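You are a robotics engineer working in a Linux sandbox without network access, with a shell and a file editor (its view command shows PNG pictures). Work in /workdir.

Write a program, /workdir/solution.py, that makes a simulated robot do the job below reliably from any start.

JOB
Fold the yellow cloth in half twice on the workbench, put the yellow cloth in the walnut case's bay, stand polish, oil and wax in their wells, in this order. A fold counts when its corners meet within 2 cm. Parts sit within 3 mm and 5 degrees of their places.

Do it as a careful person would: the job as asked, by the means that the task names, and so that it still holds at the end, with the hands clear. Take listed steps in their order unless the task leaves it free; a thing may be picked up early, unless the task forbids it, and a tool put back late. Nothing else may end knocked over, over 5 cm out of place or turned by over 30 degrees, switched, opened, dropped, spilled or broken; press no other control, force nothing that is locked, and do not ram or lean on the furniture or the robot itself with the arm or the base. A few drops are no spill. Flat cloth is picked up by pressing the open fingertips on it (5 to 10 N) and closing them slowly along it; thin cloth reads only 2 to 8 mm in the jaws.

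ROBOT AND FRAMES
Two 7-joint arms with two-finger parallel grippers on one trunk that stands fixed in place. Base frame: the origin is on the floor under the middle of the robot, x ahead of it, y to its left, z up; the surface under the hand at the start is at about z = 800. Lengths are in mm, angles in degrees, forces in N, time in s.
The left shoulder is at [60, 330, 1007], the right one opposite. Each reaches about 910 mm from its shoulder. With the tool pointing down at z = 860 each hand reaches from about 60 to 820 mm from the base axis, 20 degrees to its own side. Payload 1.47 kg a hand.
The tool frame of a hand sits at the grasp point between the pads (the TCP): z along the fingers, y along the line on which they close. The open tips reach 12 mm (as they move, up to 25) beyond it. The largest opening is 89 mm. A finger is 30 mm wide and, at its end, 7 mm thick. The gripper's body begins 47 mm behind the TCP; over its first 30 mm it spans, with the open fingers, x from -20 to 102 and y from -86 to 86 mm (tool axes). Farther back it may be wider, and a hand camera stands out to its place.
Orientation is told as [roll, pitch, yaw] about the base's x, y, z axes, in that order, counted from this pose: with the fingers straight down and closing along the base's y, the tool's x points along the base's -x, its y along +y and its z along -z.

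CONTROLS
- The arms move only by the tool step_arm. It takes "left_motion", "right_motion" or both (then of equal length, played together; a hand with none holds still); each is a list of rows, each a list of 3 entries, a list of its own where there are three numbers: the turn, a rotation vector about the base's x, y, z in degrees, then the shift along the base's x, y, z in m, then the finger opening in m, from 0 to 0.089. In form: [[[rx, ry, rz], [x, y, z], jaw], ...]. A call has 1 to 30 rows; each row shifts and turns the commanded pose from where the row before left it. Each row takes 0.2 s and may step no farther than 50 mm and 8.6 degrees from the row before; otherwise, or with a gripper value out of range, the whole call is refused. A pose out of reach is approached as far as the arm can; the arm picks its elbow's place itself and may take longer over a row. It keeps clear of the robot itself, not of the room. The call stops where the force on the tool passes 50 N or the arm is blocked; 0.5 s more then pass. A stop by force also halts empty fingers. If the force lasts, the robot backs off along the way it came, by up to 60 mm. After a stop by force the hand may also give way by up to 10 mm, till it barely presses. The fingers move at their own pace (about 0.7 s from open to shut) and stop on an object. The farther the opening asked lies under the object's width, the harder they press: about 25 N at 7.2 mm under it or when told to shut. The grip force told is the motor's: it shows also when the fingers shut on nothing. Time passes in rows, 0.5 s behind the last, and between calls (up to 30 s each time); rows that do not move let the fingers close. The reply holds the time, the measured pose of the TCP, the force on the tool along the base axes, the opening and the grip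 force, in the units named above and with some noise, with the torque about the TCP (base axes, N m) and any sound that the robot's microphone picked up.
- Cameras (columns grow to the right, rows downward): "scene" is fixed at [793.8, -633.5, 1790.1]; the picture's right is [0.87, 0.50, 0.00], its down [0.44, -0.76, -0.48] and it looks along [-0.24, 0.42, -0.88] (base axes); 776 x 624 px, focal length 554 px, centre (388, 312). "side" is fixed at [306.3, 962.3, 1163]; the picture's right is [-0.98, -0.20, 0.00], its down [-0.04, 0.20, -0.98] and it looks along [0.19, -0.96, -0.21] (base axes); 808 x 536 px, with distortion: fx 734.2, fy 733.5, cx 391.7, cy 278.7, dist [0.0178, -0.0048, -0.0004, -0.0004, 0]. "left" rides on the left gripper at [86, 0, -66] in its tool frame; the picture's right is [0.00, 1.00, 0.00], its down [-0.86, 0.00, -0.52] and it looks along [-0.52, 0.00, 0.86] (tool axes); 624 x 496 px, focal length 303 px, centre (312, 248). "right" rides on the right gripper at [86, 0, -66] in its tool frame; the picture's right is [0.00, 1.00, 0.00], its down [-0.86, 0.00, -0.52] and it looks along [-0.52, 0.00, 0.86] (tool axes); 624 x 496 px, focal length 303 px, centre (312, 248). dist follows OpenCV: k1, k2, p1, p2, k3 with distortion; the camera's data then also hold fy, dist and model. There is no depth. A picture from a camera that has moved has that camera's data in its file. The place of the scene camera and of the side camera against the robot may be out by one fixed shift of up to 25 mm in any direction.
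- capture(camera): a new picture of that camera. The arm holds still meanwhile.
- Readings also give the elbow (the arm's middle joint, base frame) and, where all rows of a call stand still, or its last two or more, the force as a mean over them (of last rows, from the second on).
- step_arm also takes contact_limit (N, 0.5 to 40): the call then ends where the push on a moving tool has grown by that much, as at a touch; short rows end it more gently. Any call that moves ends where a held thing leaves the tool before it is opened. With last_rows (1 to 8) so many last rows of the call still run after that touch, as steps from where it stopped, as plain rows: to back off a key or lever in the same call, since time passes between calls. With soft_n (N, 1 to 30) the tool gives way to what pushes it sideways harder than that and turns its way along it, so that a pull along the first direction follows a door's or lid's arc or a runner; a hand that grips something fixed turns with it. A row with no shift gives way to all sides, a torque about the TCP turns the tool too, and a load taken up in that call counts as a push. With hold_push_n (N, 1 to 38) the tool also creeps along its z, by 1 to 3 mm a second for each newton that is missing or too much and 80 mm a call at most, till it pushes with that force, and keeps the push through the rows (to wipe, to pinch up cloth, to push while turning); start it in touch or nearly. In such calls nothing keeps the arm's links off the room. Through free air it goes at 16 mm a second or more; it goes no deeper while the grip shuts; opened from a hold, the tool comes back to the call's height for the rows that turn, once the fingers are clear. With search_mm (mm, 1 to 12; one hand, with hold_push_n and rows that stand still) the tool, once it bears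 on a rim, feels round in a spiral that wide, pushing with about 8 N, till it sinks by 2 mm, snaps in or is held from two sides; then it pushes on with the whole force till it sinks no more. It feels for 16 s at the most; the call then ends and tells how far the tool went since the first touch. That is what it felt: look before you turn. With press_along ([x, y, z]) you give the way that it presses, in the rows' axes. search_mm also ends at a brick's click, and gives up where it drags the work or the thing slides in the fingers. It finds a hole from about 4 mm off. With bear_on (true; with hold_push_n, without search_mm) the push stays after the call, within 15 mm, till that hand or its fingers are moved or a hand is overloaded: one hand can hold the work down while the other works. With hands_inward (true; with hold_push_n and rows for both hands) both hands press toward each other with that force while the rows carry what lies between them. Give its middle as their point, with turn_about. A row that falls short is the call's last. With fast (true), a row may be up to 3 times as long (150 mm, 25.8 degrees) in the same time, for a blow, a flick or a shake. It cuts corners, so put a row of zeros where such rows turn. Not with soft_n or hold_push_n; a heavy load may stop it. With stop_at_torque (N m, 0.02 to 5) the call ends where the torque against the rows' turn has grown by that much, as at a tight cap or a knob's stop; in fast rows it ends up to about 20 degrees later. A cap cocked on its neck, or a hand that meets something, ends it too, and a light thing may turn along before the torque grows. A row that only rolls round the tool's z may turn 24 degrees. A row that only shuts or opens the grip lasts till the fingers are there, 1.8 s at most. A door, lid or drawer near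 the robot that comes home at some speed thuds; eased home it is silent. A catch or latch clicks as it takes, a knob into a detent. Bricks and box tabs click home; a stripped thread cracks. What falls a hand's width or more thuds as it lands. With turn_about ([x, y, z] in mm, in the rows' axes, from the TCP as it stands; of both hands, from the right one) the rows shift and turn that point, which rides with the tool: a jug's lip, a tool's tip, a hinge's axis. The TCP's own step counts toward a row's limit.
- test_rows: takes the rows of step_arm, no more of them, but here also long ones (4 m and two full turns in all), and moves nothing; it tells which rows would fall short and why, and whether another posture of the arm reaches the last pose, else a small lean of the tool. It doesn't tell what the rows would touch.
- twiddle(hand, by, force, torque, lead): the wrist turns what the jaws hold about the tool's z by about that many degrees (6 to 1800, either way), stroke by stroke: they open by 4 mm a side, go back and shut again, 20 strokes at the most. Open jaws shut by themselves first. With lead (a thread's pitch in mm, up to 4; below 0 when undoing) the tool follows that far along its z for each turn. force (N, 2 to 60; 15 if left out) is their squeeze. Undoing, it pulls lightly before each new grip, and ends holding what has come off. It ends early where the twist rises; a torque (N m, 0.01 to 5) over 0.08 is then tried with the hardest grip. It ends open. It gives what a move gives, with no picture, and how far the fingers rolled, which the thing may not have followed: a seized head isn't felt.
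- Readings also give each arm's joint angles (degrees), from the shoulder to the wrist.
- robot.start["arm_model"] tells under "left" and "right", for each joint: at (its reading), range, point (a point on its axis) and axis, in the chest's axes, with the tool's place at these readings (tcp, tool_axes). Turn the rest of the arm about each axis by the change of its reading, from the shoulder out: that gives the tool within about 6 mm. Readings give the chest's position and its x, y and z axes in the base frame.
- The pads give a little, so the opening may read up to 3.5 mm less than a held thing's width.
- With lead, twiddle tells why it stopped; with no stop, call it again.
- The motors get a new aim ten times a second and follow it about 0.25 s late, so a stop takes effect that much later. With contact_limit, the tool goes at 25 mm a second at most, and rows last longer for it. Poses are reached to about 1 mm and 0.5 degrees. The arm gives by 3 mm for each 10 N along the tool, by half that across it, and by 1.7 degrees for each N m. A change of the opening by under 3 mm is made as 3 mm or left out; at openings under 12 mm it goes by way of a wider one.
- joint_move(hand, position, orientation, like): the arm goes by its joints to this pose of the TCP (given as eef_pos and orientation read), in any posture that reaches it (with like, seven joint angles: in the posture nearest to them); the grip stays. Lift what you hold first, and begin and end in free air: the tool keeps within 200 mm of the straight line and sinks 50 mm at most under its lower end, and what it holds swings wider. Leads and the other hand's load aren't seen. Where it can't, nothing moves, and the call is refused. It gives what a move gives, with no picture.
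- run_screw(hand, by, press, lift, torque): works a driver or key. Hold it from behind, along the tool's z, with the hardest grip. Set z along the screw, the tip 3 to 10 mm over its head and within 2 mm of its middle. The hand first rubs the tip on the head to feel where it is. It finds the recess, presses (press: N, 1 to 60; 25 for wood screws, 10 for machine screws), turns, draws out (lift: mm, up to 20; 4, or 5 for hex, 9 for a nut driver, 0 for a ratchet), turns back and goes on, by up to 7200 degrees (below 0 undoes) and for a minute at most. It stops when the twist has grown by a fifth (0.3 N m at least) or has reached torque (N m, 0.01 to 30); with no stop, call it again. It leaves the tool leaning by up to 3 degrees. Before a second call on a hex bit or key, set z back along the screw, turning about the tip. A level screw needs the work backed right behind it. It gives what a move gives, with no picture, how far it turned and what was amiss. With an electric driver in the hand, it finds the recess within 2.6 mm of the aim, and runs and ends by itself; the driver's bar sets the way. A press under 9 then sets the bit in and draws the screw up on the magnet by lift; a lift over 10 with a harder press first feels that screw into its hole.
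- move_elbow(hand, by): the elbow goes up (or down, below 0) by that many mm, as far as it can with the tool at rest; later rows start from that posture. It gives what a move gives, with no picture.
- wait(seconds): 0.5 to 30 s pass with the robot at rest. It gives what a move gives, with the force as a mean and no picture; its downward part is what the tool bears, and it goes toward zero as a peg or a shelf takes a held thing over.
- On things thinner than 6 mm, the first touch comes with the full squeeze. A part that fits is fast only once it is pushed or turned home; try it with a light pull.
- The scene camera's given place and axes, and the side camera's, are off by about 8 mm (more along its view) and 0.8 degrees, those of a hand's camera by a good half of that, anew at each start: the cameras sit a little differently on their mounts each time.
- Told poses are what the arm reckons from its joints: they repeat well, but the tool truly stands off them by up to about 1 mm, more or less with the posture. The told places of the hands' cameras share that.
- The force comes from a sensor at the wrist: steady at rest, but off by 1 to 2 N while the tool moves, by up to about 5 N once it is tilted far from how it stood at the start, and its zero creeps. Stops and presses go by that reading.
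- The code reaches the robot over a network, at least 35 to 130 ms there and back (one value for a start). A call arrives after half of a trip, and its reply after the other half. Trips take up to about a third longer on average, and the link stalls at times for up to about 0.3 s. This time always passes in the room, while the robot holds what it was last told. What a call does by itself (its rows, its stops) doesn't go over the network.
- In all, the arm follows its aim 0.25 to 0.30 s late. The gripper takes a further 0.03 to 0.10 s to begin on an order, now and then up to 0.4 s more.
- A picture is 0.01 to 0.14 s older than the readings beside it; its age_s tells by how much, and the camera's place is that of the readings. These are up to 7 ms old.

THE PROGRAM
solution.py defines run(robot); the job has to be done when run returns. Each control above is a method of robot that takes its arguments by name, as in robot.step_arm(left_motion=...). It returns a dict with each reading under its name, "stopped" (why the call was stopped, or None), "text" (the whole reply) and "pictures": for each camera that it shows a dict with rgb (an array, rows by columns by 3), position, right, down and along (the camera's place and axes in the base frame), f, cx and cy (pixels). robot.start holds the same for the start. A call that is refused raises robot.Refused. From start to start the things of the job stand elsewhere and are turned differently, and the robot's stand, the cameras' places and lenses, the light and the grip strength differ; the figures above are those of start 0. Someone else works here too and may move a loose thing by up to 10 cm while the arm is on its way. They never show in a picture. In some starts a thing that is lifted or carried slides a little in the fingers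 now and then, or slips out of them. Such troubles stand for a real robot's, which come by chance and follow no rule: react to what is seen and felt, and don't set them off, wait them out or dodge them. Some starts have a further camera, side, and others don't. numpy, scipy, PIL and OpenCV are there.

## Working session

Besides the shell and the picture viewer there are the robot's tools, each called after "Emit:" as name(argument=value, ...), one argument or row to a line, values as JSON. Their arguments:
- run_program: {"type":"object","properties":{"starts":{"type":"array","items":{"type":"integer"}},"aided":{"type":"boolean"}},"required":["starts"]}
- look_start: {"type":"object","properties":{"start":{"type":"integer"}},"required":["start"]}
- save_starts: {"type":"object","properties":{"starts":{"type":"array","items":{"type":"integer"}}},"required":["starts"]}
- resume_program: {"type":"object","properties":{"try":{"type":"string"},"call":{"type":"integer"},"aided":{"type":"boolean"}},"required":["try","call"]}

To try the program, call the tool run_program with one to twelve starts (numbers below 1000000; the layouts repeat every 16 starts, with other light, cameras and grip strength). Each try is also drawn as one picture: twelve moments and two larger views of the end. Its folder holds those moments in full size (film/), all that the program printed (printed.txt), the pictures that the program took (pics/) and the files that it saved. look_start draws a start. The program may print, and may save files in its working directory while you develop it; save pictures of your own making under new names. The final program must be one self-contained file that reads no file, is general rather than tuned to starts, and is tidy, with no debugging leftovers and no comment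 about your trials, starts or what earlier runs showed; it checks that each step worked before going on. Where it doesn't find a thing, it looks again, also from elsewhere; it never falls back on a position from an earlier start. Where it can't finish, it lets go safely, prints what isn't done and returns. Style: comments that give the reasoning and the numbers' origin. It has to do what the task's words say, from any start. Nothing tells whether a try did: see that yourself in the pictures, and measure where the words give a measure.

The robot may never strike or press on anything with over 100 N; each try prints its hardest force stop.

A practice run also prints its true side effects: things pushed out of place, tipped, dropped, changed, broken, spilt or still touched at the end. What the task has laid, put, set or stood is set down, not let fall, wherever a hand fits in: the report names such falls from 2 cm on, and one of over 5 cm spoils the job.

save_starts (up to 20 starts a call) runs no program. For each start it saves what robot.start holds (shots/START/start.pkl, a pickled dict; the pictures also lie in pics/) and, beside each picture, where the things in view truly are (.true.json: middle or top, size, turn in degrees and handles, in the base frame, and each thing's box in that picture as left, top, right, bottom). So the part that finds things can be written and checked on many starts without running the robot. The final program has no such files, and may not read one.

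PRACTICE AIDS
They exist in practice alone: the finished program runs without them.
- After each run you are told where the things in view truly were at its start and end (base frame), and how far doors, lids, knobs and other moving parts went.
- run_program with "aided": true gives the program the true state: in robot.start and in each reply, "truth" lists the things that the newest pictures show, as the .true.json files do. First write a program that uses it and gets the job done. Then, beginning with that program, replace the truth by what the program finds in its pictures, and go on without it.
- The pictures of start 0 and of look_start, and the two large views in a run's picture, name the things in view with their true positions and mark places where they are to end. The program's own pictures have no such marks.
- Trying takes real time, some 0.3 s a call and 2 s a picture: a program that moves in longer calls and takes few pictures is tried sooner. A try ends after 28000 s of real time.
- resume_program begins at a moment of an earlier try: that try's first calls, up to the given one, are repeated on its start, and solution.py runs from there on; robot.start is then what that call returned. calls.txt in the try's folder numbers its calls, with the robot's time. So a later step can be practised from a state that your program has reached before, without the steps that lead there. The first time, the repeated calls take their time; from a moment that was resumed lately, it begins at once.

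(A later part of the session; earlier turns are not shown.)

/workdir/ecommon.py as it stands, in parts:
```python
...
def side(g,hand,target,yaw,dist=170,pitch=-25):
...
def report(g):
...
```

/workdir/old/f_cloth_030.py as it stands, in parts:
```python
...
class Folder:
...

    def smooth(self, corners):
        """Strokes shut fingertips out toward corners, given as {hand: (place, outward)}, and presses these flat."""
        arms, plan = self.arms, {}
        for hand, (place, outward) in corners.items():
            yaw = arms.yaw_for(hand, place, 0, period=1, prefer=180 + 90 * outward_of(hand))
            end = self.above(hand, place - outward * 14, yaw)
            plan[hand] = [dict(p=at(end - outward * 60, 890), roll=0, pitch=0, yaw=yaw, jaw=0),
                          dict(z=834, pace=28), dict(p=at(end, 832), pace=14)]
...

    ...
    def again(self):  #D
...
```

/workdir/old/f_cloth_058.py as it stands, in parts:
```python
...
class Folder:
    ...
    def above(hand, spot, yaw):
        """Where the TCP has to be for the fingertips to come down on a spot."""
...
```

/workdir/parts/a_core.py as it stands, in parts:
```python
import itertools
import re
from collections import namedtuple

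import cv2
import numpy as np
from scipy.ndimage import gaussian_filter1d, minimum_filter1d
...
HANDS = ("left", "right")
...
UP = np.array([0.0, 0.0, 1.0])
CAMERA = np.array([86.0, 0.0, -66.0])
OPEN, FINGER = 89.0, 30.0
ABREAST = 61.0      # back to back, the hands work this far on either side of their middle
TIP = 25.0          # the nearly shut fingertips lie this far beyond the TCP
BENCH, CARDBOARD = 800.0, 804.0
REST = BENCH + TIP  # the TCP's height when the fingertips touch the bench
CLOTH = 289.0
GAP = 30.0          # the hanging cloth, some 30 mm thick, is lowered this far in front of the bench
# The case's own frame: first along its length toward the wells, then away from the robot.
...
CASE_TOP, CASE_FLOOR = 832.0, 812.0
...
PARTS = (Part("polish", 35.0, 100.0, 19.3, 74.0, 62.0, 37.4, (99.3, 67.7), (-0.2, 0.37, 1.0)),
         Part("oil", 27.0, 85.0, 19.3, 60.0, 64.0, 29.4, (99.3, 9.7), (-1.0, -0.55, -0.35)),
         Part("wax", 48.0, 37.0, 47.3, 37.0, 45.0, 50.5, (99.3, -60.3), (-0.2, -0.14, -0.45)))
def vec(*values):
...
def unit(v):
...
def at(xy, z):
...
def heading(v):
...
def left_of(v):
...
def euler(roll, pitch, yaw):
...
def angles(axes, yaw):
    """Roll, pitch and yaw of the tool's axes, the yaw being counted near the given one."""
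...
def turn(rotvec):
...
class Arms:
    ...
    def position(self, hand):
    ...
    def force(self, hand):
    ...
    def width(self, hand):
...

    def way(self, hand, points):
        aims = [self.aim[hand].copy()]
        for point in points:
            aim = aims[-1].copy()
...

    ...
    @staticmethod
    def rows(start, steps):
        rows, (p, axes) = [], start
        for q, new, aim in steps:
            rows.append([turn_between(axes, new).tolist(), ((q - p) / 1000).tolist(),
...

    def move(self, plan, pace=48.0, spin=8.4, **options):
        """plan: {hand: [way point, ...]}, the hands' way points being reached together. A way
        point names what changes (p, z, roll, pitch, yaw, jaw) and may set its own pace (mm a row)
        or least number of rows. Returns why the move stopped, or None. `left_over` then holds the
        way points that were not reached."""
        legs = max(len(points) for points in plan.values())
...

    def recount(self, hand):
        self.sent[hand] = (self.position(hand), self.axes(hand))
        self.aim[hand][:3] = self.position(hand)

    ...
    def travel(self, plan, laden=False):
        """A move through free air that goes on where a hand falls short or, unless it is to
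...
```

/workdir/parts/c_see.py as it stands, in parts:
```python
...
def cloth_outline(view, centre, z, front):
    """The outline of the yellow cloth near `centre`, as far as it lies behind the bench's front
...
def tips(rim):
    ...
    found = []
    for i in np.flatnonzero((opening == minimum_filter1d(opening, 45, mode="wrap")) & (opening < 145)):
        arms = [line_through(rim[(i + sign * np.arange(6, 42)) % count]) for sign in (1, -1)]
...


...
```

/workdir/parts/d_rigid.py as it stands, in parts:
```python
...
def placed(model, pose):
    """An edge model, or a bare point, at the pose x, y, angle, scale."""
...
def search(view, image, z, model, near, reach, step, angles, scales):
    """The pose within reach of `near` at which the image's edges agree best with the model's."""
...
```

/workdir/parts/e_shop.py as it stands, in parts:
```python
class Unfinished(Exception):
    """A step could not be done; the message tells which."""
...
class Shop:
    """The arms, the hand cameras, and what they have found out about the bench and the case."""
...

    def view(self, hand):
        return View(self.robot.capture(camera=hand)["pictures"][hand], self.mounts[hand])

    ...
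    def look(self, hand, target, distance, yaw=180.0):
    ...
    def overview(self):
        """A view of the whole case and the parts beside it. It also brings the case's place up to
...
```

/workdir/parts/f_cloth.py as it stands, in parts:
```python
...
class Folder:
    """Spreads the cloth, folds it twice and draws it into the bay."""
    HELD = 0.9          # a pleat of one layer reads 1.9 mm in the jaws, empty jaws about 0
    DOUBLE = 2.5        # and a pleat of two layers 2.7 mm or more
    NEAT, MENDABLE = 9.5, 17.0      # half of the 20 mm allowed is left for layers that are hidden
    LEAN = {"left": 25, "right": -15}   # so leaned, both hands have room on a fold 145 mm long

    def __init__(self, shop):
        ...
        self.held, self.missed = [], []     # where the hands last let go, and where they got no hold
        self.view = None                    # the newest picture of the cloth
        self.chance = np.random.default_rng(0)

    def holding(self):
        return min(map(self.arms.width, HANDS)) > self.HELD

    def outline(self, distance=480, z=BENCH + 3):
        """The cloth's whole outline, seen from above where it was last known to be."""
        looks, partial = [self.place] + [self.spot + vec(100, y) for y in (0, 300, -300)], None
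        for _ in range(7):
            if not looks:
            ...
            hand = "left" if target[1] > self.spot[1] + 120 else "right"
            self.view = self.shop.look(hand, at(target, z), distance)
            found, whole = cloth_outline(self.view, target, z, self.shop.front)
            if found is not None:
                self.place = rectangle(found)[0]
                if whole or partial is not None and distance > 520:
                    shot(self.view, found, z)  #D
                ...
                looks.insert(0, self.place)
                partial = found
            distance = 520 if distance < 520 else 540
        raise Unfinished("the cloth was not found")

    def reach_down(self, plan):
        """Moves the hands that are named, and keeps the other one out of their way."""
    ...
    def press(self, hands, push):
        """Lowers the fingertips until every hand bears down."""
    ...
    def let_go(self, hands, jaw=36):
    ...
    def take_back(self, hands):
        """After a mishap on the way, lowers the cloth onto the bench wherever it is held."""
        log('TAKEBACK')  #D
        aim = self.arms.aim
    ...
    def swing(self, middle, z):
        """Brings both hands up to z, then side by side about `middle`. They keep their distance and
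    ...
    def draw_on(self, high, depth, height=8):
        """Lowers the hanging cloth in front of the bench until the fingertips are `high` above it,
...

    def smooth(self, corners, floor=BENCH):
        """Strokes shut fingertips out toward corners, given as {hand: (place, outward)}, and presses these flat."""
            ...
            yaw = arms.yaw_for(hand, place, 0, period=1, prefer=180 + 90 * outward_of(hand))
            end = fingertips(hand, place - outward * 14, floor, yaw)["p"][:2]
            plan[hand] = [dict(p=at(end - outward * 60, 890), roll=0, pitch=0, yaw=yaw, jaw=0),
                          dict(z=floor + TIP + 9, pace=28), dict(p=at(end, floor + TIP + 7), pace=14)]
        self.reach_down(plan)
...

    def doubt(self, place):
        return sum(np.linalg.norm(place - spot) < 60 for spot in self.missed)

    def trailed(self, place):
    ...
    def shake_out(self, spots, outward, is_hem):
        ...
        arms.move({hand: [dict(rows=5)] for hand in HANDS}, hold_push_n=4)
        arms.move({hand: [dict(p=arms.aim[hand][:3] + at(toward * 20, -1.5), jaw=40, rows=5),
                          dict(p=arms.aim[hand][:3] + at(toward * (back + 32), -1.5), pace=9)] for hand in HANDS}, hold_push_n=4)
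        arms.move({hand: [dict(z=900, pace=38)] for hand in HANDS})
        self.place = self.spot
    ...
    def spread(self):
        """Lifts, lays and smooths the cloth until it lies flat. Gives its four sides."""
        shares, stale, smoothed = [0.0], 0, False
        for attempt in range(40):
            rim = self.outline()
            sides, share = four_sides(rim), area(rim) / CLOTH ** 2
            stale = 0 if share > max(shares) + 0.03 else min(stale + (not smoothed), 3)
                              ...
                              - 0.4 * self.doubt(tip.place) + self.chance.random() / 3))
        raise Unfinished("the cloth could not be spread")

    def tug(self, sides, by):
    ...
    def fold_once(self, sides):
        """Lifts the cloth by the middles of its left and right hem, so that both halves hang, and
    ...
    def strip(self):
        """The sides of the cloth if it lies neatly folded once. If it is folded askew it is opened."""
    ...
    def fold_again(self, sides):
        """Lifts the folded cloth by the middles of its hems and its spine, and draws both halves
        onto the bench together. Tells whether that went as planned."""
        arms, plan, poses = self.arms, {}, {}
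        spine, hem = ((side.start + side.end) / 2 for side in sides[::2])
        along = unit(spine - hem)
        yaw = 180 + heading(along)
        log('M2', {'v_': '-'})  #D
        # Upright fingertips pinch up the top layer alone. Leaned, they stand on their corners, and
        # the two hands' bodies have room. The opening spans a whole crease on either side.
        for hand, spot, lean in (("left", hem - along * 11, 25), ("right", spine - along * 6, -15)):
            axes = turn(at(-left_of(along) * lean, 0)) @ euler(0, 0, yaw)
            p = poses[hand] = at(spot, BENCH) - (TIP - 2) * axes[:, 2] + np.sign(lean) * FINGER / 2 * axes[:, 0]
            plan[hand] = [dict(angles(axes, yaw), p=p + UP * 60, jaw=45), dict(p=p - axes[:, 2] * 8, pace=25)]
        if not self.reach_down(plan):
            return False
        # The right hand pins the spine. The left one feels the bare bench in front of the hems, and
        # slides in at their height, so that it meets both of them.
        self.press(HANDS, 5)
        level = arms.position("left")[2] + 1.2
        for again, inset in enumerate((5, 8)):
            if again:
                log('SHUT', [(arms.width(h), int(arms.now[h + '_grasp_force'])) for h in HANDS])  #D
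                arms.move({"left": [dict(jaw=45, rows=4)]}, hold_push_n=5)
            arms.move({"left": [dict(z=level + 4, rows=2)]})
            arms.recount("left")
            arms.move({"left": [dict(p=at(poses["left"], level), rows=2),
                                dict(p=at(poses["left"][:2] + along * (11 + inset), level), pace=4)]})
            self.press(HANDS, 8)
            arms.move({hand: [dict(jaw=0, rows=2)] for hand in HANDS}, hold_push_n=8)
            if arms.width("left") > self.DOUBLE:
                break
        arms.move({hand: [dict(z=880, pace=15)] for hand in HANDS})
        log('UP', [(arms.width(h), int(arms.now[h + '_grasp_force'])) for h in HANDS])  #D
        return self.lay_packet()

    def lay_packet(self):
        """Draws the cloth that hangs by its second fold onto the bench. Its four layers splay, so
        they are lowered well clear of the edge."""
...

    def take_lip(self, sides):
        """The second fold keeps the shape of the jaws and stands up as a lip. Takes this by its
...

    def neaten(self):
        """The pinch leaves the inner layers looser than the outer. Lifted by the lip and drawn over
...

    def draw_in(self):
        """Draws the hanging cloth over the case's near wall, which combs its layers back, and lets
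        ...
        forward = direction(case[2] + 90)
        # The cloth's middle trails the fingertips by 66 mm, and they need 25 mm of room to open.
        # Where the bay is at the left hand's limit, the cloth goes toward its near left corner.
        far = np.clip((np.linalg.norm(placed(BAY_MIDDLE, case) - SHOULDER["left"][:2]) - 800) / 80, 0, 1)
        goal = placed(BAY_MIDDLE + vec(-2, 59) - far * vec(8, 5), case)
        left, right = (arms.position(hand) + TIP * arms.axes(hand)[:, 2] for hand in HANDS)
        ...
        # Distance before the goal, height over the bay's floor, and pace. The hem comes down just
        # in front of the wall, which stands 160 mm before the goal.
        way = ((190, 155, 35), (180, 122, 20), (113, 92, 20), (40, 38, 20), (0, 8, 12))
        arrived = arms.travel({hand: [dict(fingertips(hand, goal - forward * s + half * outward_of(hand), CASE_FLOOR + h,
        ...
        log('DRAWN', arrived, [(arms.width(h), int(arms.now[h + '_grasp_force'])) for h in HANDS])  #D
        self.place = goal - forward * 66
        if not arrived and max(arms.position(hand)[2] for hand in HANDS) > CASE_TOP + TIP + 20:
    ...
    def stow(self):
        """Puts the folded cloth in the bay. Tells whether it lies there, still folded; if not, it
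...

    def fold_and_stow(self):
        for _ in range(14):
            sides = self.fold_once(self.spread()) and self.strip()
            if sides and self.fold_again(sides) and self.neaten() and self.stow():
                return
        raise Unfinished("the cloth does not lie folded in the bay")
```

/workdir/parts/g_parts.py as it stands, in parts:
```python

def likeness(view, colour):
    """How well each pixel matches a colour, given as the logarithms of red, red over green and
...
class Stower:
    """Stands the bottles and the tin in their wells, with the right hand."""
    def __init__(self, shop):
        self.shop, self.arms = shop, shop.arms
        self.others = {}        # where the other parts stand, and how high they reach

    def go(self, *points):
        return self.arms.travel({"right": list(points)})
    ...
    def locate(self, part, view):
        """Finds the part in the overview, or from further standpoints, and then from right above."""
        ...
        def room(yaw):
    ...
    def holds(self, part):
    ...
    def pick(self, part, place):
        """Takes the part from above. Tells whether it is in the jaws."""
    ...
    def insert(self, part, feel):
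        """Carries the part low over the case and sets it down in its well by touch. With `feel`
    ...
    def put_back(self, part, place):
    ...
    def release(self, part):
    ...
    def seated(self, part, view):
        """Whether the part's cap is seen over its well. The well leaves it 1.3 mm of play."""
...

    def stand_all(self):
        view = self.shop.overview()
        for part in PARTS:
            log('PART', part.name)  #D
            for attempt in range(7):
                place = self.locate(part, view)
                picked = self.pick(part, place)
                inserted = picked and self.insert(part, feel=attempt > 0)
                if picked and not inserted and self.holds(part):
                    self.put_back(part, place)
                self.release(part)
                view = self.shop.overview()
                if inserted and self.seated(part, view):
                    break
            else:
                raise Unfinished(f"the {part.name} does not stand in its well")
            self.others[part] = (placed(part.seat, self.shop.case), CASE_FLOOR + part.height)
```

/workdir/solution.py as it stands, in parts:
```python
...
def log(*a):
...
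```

```bash
cd /workdir; cp parts/f_cloth.py old/f_cloth_063.py; cp solution.py old/solution_dev063.py
( cat parts/a_core.py parts/c_see.py parts/d_rigid.py parts/e_shop.py parts/f_cloth.py parts/g_parts.py ) | grep -v '#D$' > final.py
python3 - <<'E'
s=open('/workdir/final.py').read()
def rep(a,b,n=1):
    global s
    assert s.count(a)==n,(s.count(a),a)
    s=s.replace(a,b)

# ---------- head
rep('''import itertools
import re
''','''"""Folds the yellow cloth in half twice, lays it in the walnut case's bay, and stands the polish,
the oil and the wax in their wells.

1. Survey: the right hand's camera finds the case, is calibrated on it, and finds the bench's edge.
2. Spread: the cloth is lifted by what look like its corners and laid down again until it is flat.
3. Fold: both hands lift the cloth by its middle line, so that gravity lines up the two halves, and
   draw it onto the bench. Each fold is measured, and one that is askew is opened and made again.
4. Stow: the folded cloth is lifted by its fold, drawn into the bay, and measured there.
5. The three parts are set into their wells by sight and touch, and each is checked from above.

Lengths are in mm, angles in degrees, forces in N; places are in the base frame."""
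import itertools
import re
''')
rep('''CAMERA = np.array([86.0, 0.0, -66.0])
OPEN, FINGER = 89.0, 30.0
ABREAST = 61.0      # back to back, the hands work this far on either side of their middle
''','''CAMERA = np.array([86.0, 0.0, -66.0])   # a hand camera's place in the tool frame
OPEN, FINGER = 89.0, 30.0           # the largest opening, and a finger's width
''')
rep('''BENCH, CARDBOARD = 800.0, 804.0
''','''BENCH, CARDBOARD = 800.0, 804.0     # the case and the parts stand on a loose sheet of cardboard
''')
rep('''CLOTH = 289.0
''','''CLOTH = 289.0       # the side of the square cloth
HELD = 0.9          # a pleat of one layer reads 1.9 mm in the jaws, empty jaws about 0
PATIENCE = 2500.0   # seconds spent on the cloth at most: spreading and two folds take about 240
''')
rep('''    HELD = 0.9          # a pleat of one layer reads 1.9 mm in the jaws, empty jaws about 0
    DOUBLE = 2.5        # and a pleat of two layers 2.7 mm or more
    NEAT, MENDABLE = 9.5, 17.0      # half of the 20 mm allowed is left for layers that are hidden
''','''    # How far the layers may be seen apart. The rest of the 20 mm allowed is left for hidden ones;
    # the lift into the bay settles them a little more.
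    NEAT, MENDABLE = 11.0, 13.0
''')
rep('self.HELD','HELD',2)

# ---------- core comments
rep('''    def way(self, hand, points):
''','''    def way(self, hand, points):
        """The present aim, followed by the aim at each way point."""
''')
rep('''    def rows(start, steps):
''','''    def rows(start, steps):
        """The rows of step_arm that lead from the pose `start` through the steps."""
''')
rep('''        or least number of rows. Returns why the move stopped, or None. `left_over` then holds the
        way points that were not reached."""''','''        or least number of rows; the default pace and spin lie just under a row's limits. Returns
        why the move stopped, or None. `left_over` then holds the way points that were not reached."""''')
rep('''    def recount(self, hand):
''','''    def recount(self, hand):
        """Counts the next rows from where the tool is, not from where it was sent."""
''')
rep('''(opening < 145))''','''(opening <= max(145, opening.min())))''')

# ---------- cloth
rep('''        log('TAKEBACK')''','',0) if False else None
rep('''    def smooth(self, corners, floor=BENCH):''','''    def smooth(self, corners):''')
rep('''place - outward * 14, floor, yaw)''','''place - outward * 14, BENCH, yaw)''')
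rep('''dict(z=floor + TIP + 9, pace=28), dict(p=at(end, floor + TIP + 7), pace=14)]''','''dict(z=REST + 9, pace=28), dict(p=at(end, REST + 7), pace=14)]''')
rep('''    def doubt(self, place):
''','''    def doubt(self, place):
        """How often a pinch near this place has come up empty since the cloth was last laid down."""
''')
rep('''        arms.move({hand: [dict(p=arms.aim[hand][:3] + at(toward * 20, -1.5), jaw=40, rows=5),
                          dict(p=arms.aim[hand][:3] + at(toward * (back + 32), -1.5), pace=9)] for hand in HANDS}, hold_push_n=4)
''','''        arms.move({hand: [dict(p=arms.aim[hand][:3] + at(toward * 20, -1.5), jaw=40, rows=5)] for hand in HANDS}, hold_push_n=4)
        # More drag than the push can cause means that a fingertip has caught the loose cardboard.
        if max(abs(arms.force(hand)[:2] @ toward) for hand in HANDS) < 4.5:
            arms.move({hand: [dict(p=arms.aim[hand][:3] + at(toward * (back + 12), -1.5), pace=9)] for hand in HANDS}, hold_push_n=4)
''')
rep('''        for attempt in range(40):
            rim = self.outline()
''','''        for attempt in itertools.count():
            if self.arms.now["time"] > PATIENCE:
                raise Unfinished("the cloth could not be spread and folded neatly in time")
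            rim = self.outline()
''')
rep('''        raise Unfinished("the cloth could not be spread")
''','')
a=s.index('        arms, plan, poses = self.arms, {}, {}'); b=s.index('    def take_lip')
s=s[:a]+'''        arms, plan, poses = self.arms, {}, {}
        spine, hem = ((side.start + side.end) / 2 for side in sides[::2])
        along = unit(spine - hem)
        yaw = 180 + heading(along)
        # Upright fingertips pinch up the top layer alone. Leaned, they stand on their corners, and
        # the two hands' bodies have room. The opening spans a whole crease on either side.
        for hand, spot in (("left", hem - along * 11), ("right", spine - along * 6)):
            lean = self.LEAN[hand]
            axes = turn(at(-left_of(along) * lean, 0)) @ euler(0, 0, yaw)
            p = poses[hand] = at(spot, BENCH) - (TIP - 2) * axes[:, 2] + np.sign(lean) * FINGER / 2 * axes[:, 0]
            plan[hand] = [dict(angles(axes, yaw), p=p + UP * 60, jaw=45), dict(p=p - axes[:, 2] * 8, pace=25)]
        if not self.reach_down(plan):
            return False
        # The right hand pins the spine. The left one feels the bare bench in front of the hems, and
        # slides in at their height, 4 mm past their edge, so that it meets both of them.
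        self.press(HANDS, 5)
        level = arms.position("left")[2] + 1.2
        arms.move({"left": [dict(z=level + 4, rows=2)]})
        arms.recount("left")
        arms.move({"left": [dict(p=at(poses["left"], level), rows=2),
                            dict(p=at(poses["left"][:2] + along * (11 + 4), level), pace=4)]})
        self.press(HANDS, 8)
        arms.move({hand: [dict(jaw=0, rows=2)] for hand in HANDS}, hold_push_n=8)
        arms.move({hand: [dict(z=880, pace=15)] for hand in HANDS})
        # A pleat of one hem reads 1.9 mm, one of both 2.7 mm or more, and a bunch over 8 mm.
        both_layers = 2.2 <= arms.width("left") <= 8 and arms.width("right") >= 1.8
        # The four hanging layers splay, so they are lowered well clear of the edge.
        if not self.swing(vec(self.shop.front - GAP - 18, 0), 985):
            return False
        self.draw_on(80, 185, 12)
        self.let_go(HANDS)
        self.place = np.mean(self.held, 0) - vec(60, 0)
        return both_layers

'''+s[b:]
a=s.index('    def neaten'); b=s.index('    def draw_in')
s=s[:a]+s[b:]
rep('''trails the fingertips by 66 mm''','''trails the fingertips by 60 mm''')
rep('''vec(-2, 59) - far * vec(8, 5)''','''vec(-2, 55) - far * vec(8, 1)''')
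rep('''which stands 160 mm before the goal''','''which stands 155 mm before the goal''')
rep('''(180, 122, 20)''','''(185, 138, 20)''')
rep('''goal - forward * 66''','''goal - forward * 60''')
a=s.index('    def fold_and_stow'); b=s.index('def likeness')
s=s[:a]+'''    def fold_and_stow(self):
        """Begins anew with the spread cloth whenever a step's check fails."""
        while True:
            sides = self.fold_once(self.spread()) and self.strip()
            if not sides:
                self.shop.report("The first fold is askew; spreading the cloth again.")
            elif not (self.fold_again(sides) and self.stow()):
                self.shop.report("The twice folded cloth is askew; spreading it again.")
            else:
                return


'''+s[b:]
rep('''    def view(self, hand):
''','''    def report(self, message):
        print(f"{self.arms.now['time']:.0f} s: {message}")

    def view(self, hand):
''')
rep('''    def stand_all(self):
        view = self.shop.overview()
        for part in PARTS:
            for attempt in range(7):
                place = self.locate(part, view)
                picked = self.pick(part, place)
                inserted = picked and self.insert(part, feel=attempt > 0)
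                if picked and not inserted and self.holds(part):
                    self.put_back(part, place)
                self.release(part)
                view = self.shop.overview()
                if inserted and self.seated(part, view):
                    break
            else:
                raise Unfinished(f"the {part.name} does not stand in its well")
            self.others[part] = (placed(part.seat, self.shop.case), CASE_FLOOR + part.height)
''','''    def stand(self, part):
        """Stands one part in its well. After any mishap it is looked for afresh."""
        view = self.view or self.shop.overview()
        for attempt in range(7):
            place = self.locate(part, view)
            picked = self.pick(part, place)
            inserted = picked and self.insert(part, feel=attempt > 0)
            if picked and not inserted and self.holds(part):
                self.put_back(part, place)
            self.release(part)
            view = self.view = self.shop.overview()
            if inserted and self.seated(part, view):
                self.others[part] = (placed(part.seat, self.shop.case), CASE_FLOOR + part.height)
                return
        raise Unfinished(f"the {part.name} does not stand in its well")


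def stand_clear(shop):
    """Sets down by touch whatever is still held, over the bench, and lifts both hands away."""
    arms = shop.arms
    laden = [hand for hand in HANDS if arms.width(hand) > max(HELD, arms.aim[hand][6] + 0.5)]
    if laden:
        inward = vec(max(shop.front + 150 - min(arms.aim[hand][0] for hand in laden), 0), 0)
        arms.travel({hand: [dict(z=1050), dict(p=at(arms.aim[hand][:2] + inward, 1050))] for hand in laden})
        arms.move({hand: [dict(z=REST, pace=5)] for hand in laden}, contact_limit=4)
        arms.move({hand: [dict(jaw=min(arms.width(hand) + 25, OPEN), rows=3)] for hand in laden})
    arms.travel({hand: [dict(z=max(arms.aim[hand][2], 1050))] for hand in HANDS})


def run(robot):
    shop = Shop(robot)
    stower = Stower(shop)
    steps = [("find the case", shop.survey),
             ("fold the cloth twice and put it in the bay", lambda: Folder(shop).fold_and_stow())]
    steps += [(f"stand the {part.name} in its well", partial(stower.stand, part)) for part in PARTS]
    # The steps' order is part of the job, so nothing is done past one that fails.
    for k, (name, step) in enumerate(steps):
        try:
            step()
        except (Unfinished, robot.Refused) as reason:
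            shop.report(f"Stopped, because {reason}. Not done: {'; '.join(name for name, _ in steps[k:])}.")
            break
        shop.report(f"Done: {name}.")
    with suppress(robot.Refused):
        stand_clear(shop)
''')
rep('''        self.others = {}        # where the other parts stand, and how high they reach
''','''        self.others = {}        # where the other parts stand, and how high they reach
        self.view = None        # the newest overview
''')
rep('''from collections import namedtuple
''','''from collections import namedtuple
from contextlib import suppress
from functools import partial
''')
rep('''        looks, partial = [self.place] + [self.spot + vec(100, y) for y in (0, 300, -300)], None
''','''        looks, cut_off = [self.place] + [self.spot + vec(100, y) for y in (0, 300, -300)], False
''')
rep('''if whole or partial is not None and distance > 520:''','''if whole or cut_off and distance > 520:''')
rep('''                partial = found
''','''                cut_off = True
''')
rep('''            self.view = self.shop.look(hand, at(target, z), distance)
            found, whole = cloth_outline(self.view, target, z, self.shop.front)
''','''            view = self.shop.look(hand, at(target, z), distance)
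            found, whole = cloth_outline(view, target, z, self.shop.front)
''')
rep('''        self.view = None                    # the newest picture of the cloth
''','')
open('/workdir/final.py','w').write(s)
E
python3 -m pyflakes final.py; grep -n "self.view\b" final.py; awk 'length>125{print FILENAME": "FNR": "length}' final.py; sed -n '/^class Folder/,/def take_lip/p' final.py | sed -n '195,300p'
```

```text
645:        return self.view(hand)
1242:        self.view = None        # the newest overview
1351:        view = self.view or self.shop.overview()
1359:            view = self.view = self.shop.overview()
final.py: 914: 128
final.py: 917: 133
final.py: 999: 132
final.py: 1008: 126
final.py: 1044: 131
        # press, the reverse of a pinch, and draw the pleat and the slack flat.
        arms.move({hand: [dict(p=at(arms.aim[hand][:2] - toward * back, 833), pace=8)] for hand in HANDS})
        arms.move({hand: [dict(rows=5)] for hand in HANDS}, hold_push_n=4)
        arms.move({hand: [dict(p=arms.aim[hand][:3] + at(toward * 20, -1.5), jaw=40, rows=5)] for hand in HANDS}, hold_push_n=4)
        # More drag than the push can cause means that a fingertip has caught the loose cardboard.
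        if max(abs(arms.force(hand)[:2] @ toward) for hand in HANDS) < 4.5:
            arms.move({hand: [dict(p=arms.aim[hand][:3] + at(toward * (back + 12), -1.5), pace=9)] for hand in HANDS}, hold_push_n=4)
        arms.move({hand: [dict(z=900, pace=38)] for hand in HANDS})
        self.place = self.spot

    def best_tips(self, rim, found, stale):
        """The two tips most likely to be neighbouring corners of the cloth: their score, the hands'
        spots, and which way the cloth ends. The longer nothing was gained, the more chance decides."""
        pairs = [(0.0, None, None)]
        for ends in itertools.combinations(sorted(found, key=lambda tip: -tip.place[1]), 2):
            # Deep in a square tip two corners may lie on one another; a pinch there takes the upper.
            spots = {hand: tip.place + tip.inward * (33 + 10 * self.doubt(tip.place) + stale * self.chance.uniform(0, 10))
                     for hand, tip in zip(HANDS, ends)}
            apart = np.linalg.norm(ends[0].place - ends[1].place)
            if apart > 420 or not self.abreast(spots)[2]:
                continue
            off = min(bulge(rim, *ends), bulge(rim, *ends[::-1]))
            score = (sum(tip.square + 0.5 * self.trailed(tip.place) - 0.5 * self.doubt(tip.place) for tip in ends)
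                     + 0.8 * np.exp(-((apart - 280) / 35) ** 2) - min(off, 90) / 150 - strain(spots) / 60
                     + (0.2 + 0.5 * stale) * self.chance.random())
            pairs.append((score, spots, sum(spots.values()) / 2 - rim.mean(0)))
        return max(pairs, key=lambda pair: pair[0])

    def best_hem(self, sides, stale):
        """Of a nearly open cloth, the hands' spots at the side to lift it by, and that side's outward.
        A flap drops open only where it hangs lowest, so this is a whole side across from the faults."""
        options = []
        for side, across in zip(sides, sides[2:] + sides[:2]):
            along = unit(side.end - side.start)
            ends = [side.end - along * 27, side.start + along * 27]
            near = side.outward[0] < -0.7
            spots = {hand: end - side.outward * (30 + 5 * self.doubt(end))
                     for hand, end in zip(HANDS, ends[::-1] if near else ends)}
            # A corner that stays bunched however often it hangs is taken in hand instead.
            faults = (sum(across.blunt) - sum(side.blunt)) * (1 if stale < 3 else self.chance.uniform(-1.5, 1))
            score = (-abs(span(side) - CLOTH) / 15 - side.wobble / 8 + faults / 15
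                     + sum(0.7 * self.trailed(end) - self.doubt(end) for end in ends) - 0.4 * near
                     - strain(spots) / 40 + (0.2 + 0.5 * stale) * self.chance.random())
            options.append((score, spots, side.outward))
        return max(options, key=lambda option: option[0])[1:]

    def spread(self):
        """Lifts, lays and smooths the cloth until it lies flat. Gives its four sides."""
        shares, stale, smoothed = [0.0], 0, False
        for attempt in itertools.count():
            if self.arms.now["time"] > PATIENCE:
                raise Unfinished("the cloth could not be spread and folded neatly in time")
            rim = self.outline()
            sides, share = four_sides(rim), area(rim) / CLOTH ** 2
            stale = 0 if share > max(shares) + 0.03 else min(stale + (not smoothed), 3)
            shares.append(share)
            nearly_open = sides and share > 0.7 and min(map(span, sides)) > 190 and max(side.wobble for side in sides) < 22
            if nearly_open and share > 0.93:
                short = CLOTH - min(map(span, sides))
                blunt = max(max(side.blunt[0], side.wobble) for side in sides)
                if max(short, blunt) < (10 + min(attempt / 3, 5) if smoothed else 5.5):
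                    # The cardboard begins 240 mm behind the front edge; no pinch takes across its step.
                    beyond = max(sides, key=lambda side: -side.outward[1])
                    beyond = (beyond.start[0] + beyond.end[0]) / 2 - self.shop.front - 185
                    if beyond < 20:
                        return sides
                    self.tug(sides, beyond)
                    continue
                if short < 24 and blunt < 35 and not smoothed:
                    self.smooth_all(corners_of(sides))
                    smoothed = True
                    continue
            smoothed = False
            found = tips(rim)
            # Layers that are creased into one another come up together at every pinch near the rim.
            # Farther in a pinch takes the top one alone, and the others drop off.
            if share < 0.9 and np.ptp(shares[-6:]) < 0.06:
                self.hang(max(found, key=lambda tip: tip.square + self.chance.random() / 2), 90)
                shares = [0.0]
                continue
            if nearly_open:
                self.shake_out(*self.best_hem(sides, stale), True)
                continue
            score, spots, outward = self.best_tips(rim, found, stale)
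            if score > (0.2 if self.held else 1.5):
                self.shake_out(spots, outward, False)
            else:
                middle = rim.mean(0)
                self.hang(max(found, key=lambda tip: tip.square + np.linalg.norm(tip.place - middle) / 200 + self.trailed(tip.place)
                              - 0.4 * self.doubt(tip.place) + self.chance.random() / 3))

    def tug(self, sides, by):
        """Presses on the two near corners and draws the flat cloth `by` mm toward the robot."""
        arms, near = self.arms, min(sides, key=lambda side: side.outward[0])
        inward = unit(near.end - near.start) * 25
        spots = dict(zip(HANDS, (near.start + inward, near.end - inward)))
        self.reach_down({hand: [dict(p=at(spot - near.outward * 25, 890), roll=0, pitch=0, jaw=0,
                                     yaw=180 + 90 * outward_of(hand)), dict(z=833, pace=28)] for hand, spot in spots.items()})
        self.press(HANDS, 5)
        arms.move({hand: [dict(p=arms.aim[hand][:3] - vec(by, 0, 1.5), pace=9)] for hand in HANDS}, hold_push_n=5)
        arms.move({hand: [dict(z=890, pace=35)] for hand in HANDS})
        self.place = self.place - vec(by, 0)

    def fold_once(self, sides):
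        """Lifts the cloth by the middles of its left and right hem, so that both halves hang, and
        draws them onto the bench together. Tells whether that went as planned."""
python3.13: No module named pyflakes
```

```bash
cd /workdir; python3 - <<'E'
import glob,re,numpy as np
R=[]
for f in sorted(glob.glob('/workdir/runs/06[0-3]*/log.txt')):
    L=open(f).read().split('\n'); front=None
    for i,l in enumerate(L):
        if l.startswith('survey'): front=float(l.split('] ')[2].split()[0])
        if l.startswith('LAY'):
            for m in L[i+1:i+9]:
                r=re.findall(r'[lr]\[([^\]]*)\] \[[^\]]*\] F\[([^\]]*)\] w([\d.]+)',m)
                if len(r)==2 and float(r[0][2])>30 and eval(r[0][0])[2]<850:
                    P=[eval(x[0]) for x in r]; F=[eval(x[1]) for x in r]
                    R.append((float(l.split()[1]),max(abs(F[0][0]),abs(F[1][0])),F[0][2],F[1][2],P[1][0]-front,P[1][1],P[0][2],P[1][2],f[14:27])); break
A=np.array([r[:8] for r in R])
for s in (1,-1):
    a=A[A[:,0]==s]; print(s,len(a),np.percentile(a[:,1],[10,50,75,90,95,99]).round(1),np.percentile(a[:,2:4],[10,50,90]).round(1),np.percentile(a[:,4],[10,50,90]).round(),np.percentile(a[:,6:8],[10,50,90]).round(1))
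for r in sorted(R,key=lambda r:-r[1])[:10]: print(r)
E
grep -m3 -A6 '^LAY' runs/063_start224/log.txt | cut -c1-260
```

```text
1 120 [0.9 1.3 1.6 1.7 1.9 5.8] [3.2 4.2 5.1] [305. 341. 342.] [828.5 829.4 830.1]
-1 101 [0.7 1.2 1.4 1.6 1.7 2.8] [0.4 3.6 4.8] [62. 64. 65.] [825.  825.6 827.2]
(1.0, 6.5, 3.3, 5.7, 303.4, -107.4, 827.7, 827.3, '063_start229/')
(1.0, 6.2, 2.9, 4.8, 301.9, 22.7, 828.4, 826.0, '063_start235/')
(1.0, 4.0, 3.5, 6.6, 340.6, 172.5, 829.5, 830.6, '063_start228/')
(1.0, 3.3, 3.1, 5.9, 341.29999999999995, -117.4, 825.8, 828.1, '062_start208/')
(-1.0, 3.3, 2.6, 4.9, 66.69999999999999, -108.6, 825.6, 824.0, '063_start231/')
(1.0, 3.3, 5.3, 4.0, 340.5, 9.2, 828.4, 829.7, '063_start235/')
(-1.0, 2.8, 5.6, 1.9, 62.89999999999998, -58.6, 825.5, 825.8, '062_start223/')
(-1.0, 2.7, 4.3, 4.4, 65.10000000000002, -99.1, 825.5, 824.1, '062_start217/')
(-1.0, 2.5, 4.6, 4.0, 63.0, -109.7, 824.1, 825.7, '062_start208/')
(1.0, 2.4, 4.8, 3.3, 341.70000000000005, -69.0, 826.0, 828.6, '063_start225/')
LAY 1.0
ELBOW left [-234.9, -74.7, 167.1]
#30 t=71.8(6s) l[172.1, 205.4, 1145.7] [0, 0, -90] F[0.2, -1.9, -0.1] w1.6 g23| 
ELBOW now [-193.0, 96.0, 205.1]
ELBOW right [-220.0, 40.0, 196.1]
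#31 t=73.4(8s) r[171.1, -119.3, 1145.4] [0, 0, 90] F[0.4, 1.3, -0.2] w1.6 g23| 
ELBOW now [-123.9, -111.0, 247.1]
--
LAY -1.0
#47 t=112.8(26s) l[296.1, 162.5, 849.0] [0, 0, -90] F[0.2, -0.3, -0.1] w2.0 g9| r[297.1, -74.8, 848.9] [0, 0, -90] F[-0.1, -0.2, 0.0] w2.0 g23| 
#48 t=114.1(8s) l[308.5, 162.9, 833.3] [0, 0, -90] F[-0.1, -0.3, 0.2] w2.0 g9| r[309.5, -74.2, 833.6] [0, 0, -90] F[0.1, 0.1, 0.0] w2.0 g23| 
#49 t=115.8(9s) l[308.7, 163.3, 826.1] [0, 0, -90] F[-1.2, 0.1, 4.6] w2.0 g8| r[309.4, -74.0, 826.6] [0, 0, -90] F[0.1, -0.3, 3.4] w2.0 g23| 
#50 t=118.0(11s) l[266.1, 162.7, 825.4] [0, 0, -90] F[1.3, -0.1, 3.6] w40.0 g0| r[266.4, -73.8, 825.6] [0, 0, -90] F[1.4, -0.2, 3.8] w39.6 g1| 
#51 t=119.4(4s) l[264.5, 163.7, 900.3] [0, 0, -90] F[0.0, -0.1, -0.3] w40.0 g0| r[265.0, -74.2, 900.1] [-1, 0, -90] F[0.1, 0.1, -0.2] w39.6 g0| 
#52 t=122.3(5s) l[330.7, 374.7, 1081.1] [0, 0, -90] F[0.3, -0.2, -0.1] w40.0 g0| r[320.6, 44.3, 1196.0] [-1, 17, 180] F[0.3, -0.3, 0.1] w88.4 g0| 
--
LAY 1.0
#118 t=280.1(39s) l[512.6, 124.8, 849.2] [0, 0, -90] F[0.4, -0.3, 0.2] w3.2 g5| r[511.1, -36.0, 848.3] [0, 0, 90] F[0.3, -0.1, 0.1] w2.8 g23| 
#119 t=281.3(12s) l[500.8, 124.6, 835.3] [0, 0, -90] F[0.6, 0.6, 3.8] w3.6 g6| r[501.1, -36.5, 836.3] [0, 0, 90] F[1.3, -0.8, 5.1] w2.8 g22| 
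#120 t=283.0(11s) l[500.4, 124.5, 835.2] [0, 0, -90] F[-0.1, 0.5, 3.9] w3.6 g6| r[500.0, -36.2, 835.9] [0, 0, 90] F[0.6, -0.3, 4.5] w2.8 g23| 
#121 t=285.2(16s) l[543.9, 124.8, 830.8] [0, 0, -90] F[-0.6, 0.0, 2.8] w40.0 g1| r[543.1, -36.7, 829.5] [0, 0, 90] F[-0.1, -0.3, 2.1] w40.4 g0| 
#122 t=286.4(7s) l[544.3, 125.2, 901.5] [0, 0, -90] F[-0.1, 0.2, 0.3] w39.6 g0| r[543.0, -36.9, 901.8] [0, 0, 90] F[0.0, -0.2, 0.0] w40.0 g0| 
#123 t=290.1(5s) l[330.0, 373.6, 1082.2] [0, 0, -90] F[0.2, -0.2, 0.3] w39.6 g0| r[319.9, 45.0, 1196.0] [0, 17, 180] F[-0.2, -0.4, 0.0] w88.8 g0| 
```

```bash
cd /workdir; awk 'length>120{print FNR": "$0}' final.py; sed -n '/    def stow/,/^def likeness/p' final.py
```

```text
457:     for i in np.flatnonzero((opening == minimum_filter1d(opening, 45, mode="wrap")) & (opening <= max(145, opening.min()))):
776:         arms.move({hand: [dict(z=836, pace=5 if feel else 28)] for hand in spots}, **(dict(contact_limit=5) if feel else {}))
805:             dict(p=at(start + (middle - start) * t + outward_of(hand) * half * direction(heading(between) + angle * t), z),
886:         return line, yaws, np.linalg.norm(between) > 120 + sum(75 for hand in HANDS if abs(yaws[hand] - wanted[hand]) > 90)
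914:         arms.move({hand: [dict(p=arms.aim[hand][:3] + at(toward * 20, -1.5), jaw=40, rows=5)] for hand in HANDS}, hold_push_n=4)
917:             arms.move({hand: [dict(p=arms.aim[hand][:3] + at(toward * (back + 12), -1.5), pace=9)] for hand in HANDS}, hold_push_n=4)
927:             spots = {hand: tip.place + tip.inward * (33 + 10 * self.doubt(tip.place) + stale * self.chance.uniform(0, 10))
967:             nearly_open = sides and share > 0.7 and min(map(span, sides)) > 190 and max(side.wobble for side in sides) < 22
999:                 self.hang(max(found, key=lambda tip: tip.square + np.linalg.norm(tip.place - middle) / 200 + self.trailed(tip.place)
1008:                                      yaw=180 + 90 * outward_of(hand)), dict(z=833, pace=28)] for hand, spot in spots.items()})
1044:         if max(misses[::2]) < 11.5 and max(misses[1::2]) < 7.5 and max(sides[2].blunt + tuple(side.wobble for side in sides)) < 10:
1059:         fault = max(*np.abs(misses), 0.8 * (misses[1] + misses[2]), *sides[2].blunt, *(1.4 * side.wobble for side in sides))
1143:         arrived = arms.travel({hand: [dict(fingertips(hand, goal - forward * s + half * outward_of(hand), CASE_FLOOR + h,
    def stow(self):
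        """Puts the folded cloth in the bay. Tells whether it lies there, still folded; if not, it
        is taken out again."""
        for _ in range(2):
            self.shop.overview()
            sides, fault = self.packet()
            if fault > self.MENDABLE:
                break
            if self.take_lip(sides):
                self.draw_in()
                self.shop.overview()
                sides, fault = self.packet(CASE_FLOOR + 6)
                if fault < self.NEAT and on_case(np.array([side.start for side in sides]),
                                                 self.shop.case, BAY + 6, BAY_MIDDLE).all():
                    return True
                self.take_out()
                break
        return False

    def take_out(self):
        """Lifts the cloth off the case by its middle and lays it on the bench."""
        for _ in range(3):
            spot = self.outline(400, CASE_FLOOR).mean(0)
            if not on_case(spot, self.shop.case, CASE + 120):
                return
            if self.pinch({"right": spot}, {"right": 180}, 60):
                start = vec(self.spot[0] - 40, self.spot[1] - 150)
                self.arms.travel({"right": [dict(z=1150, pace=30), dict(p=at(start, 1150))]})
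                self.lay(["right"], vec(0, 1), 250, 280)
                self.let_go(["right"])
                self.place = self.spot

    def fold_and_stow(self):
        """Begins anew with the spread cloth whenever a step's check fails."""
        while True:
            sides = self.fold_once(self.spread()) and self.strip()
            if not sides:
                self.shop.report("The first fold is askew; spreading the cloth again.")
            elif not (self.fold_again(sides) and self.stow()):
                self.shop.report("The twice folded cloth is askew; spreading it again.")
            else:
                return


def likeness(view, colour):
```

```bash
cd /workdir; python3 - <<'E'
import glob,re,numpy as np
def fault(l):
    a=[eval(x) for x in re.findall(r'\[[^\]]*\]',l)]
    m=np.array(a[0])+0.5-144.5; w=np.array(a[1])+.5; b=np.array(a[2])+.5
    return max(*np.abs(m),0.8*(m[1]+m[2]),b[2],b[3],*(1.4*w))
def G(l):
    C=np.array(eval(re.search(r'(\[\[.*\]\])',l).group(1))); return np.linalg.norm(C[:,None]-C[None],axis=2).max()
rows=[]
for f in sorted(glob.glob('/workdir/runs/06[123]*/log.txt')):
    L=open(f).read().split('\n'); g=None; seq=[]
    for l in L+['M2']:
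        if l.startswith(('M2',)):
            if len(seq)>1: rows.append((f[14:27],seq))
            seq=[]; tag='M2'
        if l.startswith(('NEATEN','CARRY')): tag=l[0]
        if 'cap right [[' in l or 'cap left [[' in l: g=G(l)
        if l.startswith('seen2') and tag: seq.append('%s f%.0f G%.0f'%(tag,fault(l),g)); tag=None
for r in rows: print(r[0],' | '.join(r[1]))
E
```

```text
Traceback (most recent call last):
  File "<stdin>", line 17, in <module>
NameError: name 'tag' is not defined
```

```bash
cd /workdir; python3 - <<'E'
import glob,re,numpy as np
def fault(l):
    a=[eval(x) for x in re.findall(r'\[[^\]]*\]',l)]
    m=np.array(a[0])+0.5-144.5; w=np.array(a[1])+.5; b=np.array(a[2])+.5
    return max(*np.abs(m),0.8*(m[1]+m[2]),b[2],b[3],*(1.4*w))
def G(l):
    C=np.array(eval(re.search(r'(\[\[.*\]\])',l).group(1))); return np.linalg.norm(C[:,None]-C[None],axis=2).max()
rows=[]
for f in sorted(glob.glob('/workdir/runs/06[123]*/log.txt')):
    L=open(f).read().split('\n'); g=None; seq=[]; tag=None
    for l in L+['M2']:
        if l.startswith(('M2',)):
            if len(seq)>0: rows.append((f[14:27],seq))
            seq=[]; tag='M2'
        if l.startswith(('NEATEN','CARRY')): tag=l[0]
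        if 'cap right [[' in l or 'cap left [[' in l: g=G(l)
        if l.startswith('seen2') and tag: seq.append('%s f%.0f G%.0f'%(tag,fault(l),g)); tag=None
for r in sorted(rows,key=lambda r:int(r[1][0].split()[1][1:])): 
    if int(r[1][0].split()[1][1:])<26: print(r[0],' | '.join(r[1]))
print(len(rows))
E
```

```text
062_start208/ M2 f6 G16 | N f6 G13 | C f12 G23
062_start209/ M2 f6 G13 | N f6 G6 | C f5 G9
062_start210/ M2 f6 G10
062_start212/ M2 f6 G15 | N f6 G6
062_start218/ M2 f6 G16 | N f4 G7 | C f4 G6
063_start228/ M2 f6 G17 | N f4 G12 | C f3 G22
063_start235/ M2 f6 G12 | N f6 G7 | C f12 G25
063_start237/ M2 f6 G13 | N f21 G23
063_start232/ M2 f7 G14 | N f6 G11 | C f4 G9
062_start217/ M2 f8 G17 | N f5 G17 | C f5 G19
063_start230/ M2 f8 G40 | N f55 G72
063_start232/ M2 f8 G25 | N f50 G62
063_start233/ M2 f8 G15 | N f6 G6 | C f5 G7
062_start213/ M2 f9 G12 | N f10 G17 | C f45 G42
062_start223/ M2 f9 G21 | N f4 G9 | C f4 G7
063_start231/ M2 f9 G14 | N f7 G9 | C f15 G17
062_start222/ M2 f10 G16 | N f8 G16
063_start227/ M2 f10 G16 | N f8 G14 | C f6 G10
062_start213/ M2 f11 G15 | N f5 G10
063_start229/ M2 f11 G15 | N f10 G16 | N f10 G18 | N f11 G18
063_start229/ M2 f11 G26 | N f58 G85
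063_start225/ M2 f14 G26 | N f15 G21 | N f6 G25 | C f14 G31
063_start224/ M2 f15 G17 | N f30 G31
062_start220/ M2 f18 G16 | N f9 G12 | C f8 G13
062_start218/ M2 f19 G28 | N f41 G21
063_start228/ M2 f22 G14
063_start233/ M2 f22 G26
38
```

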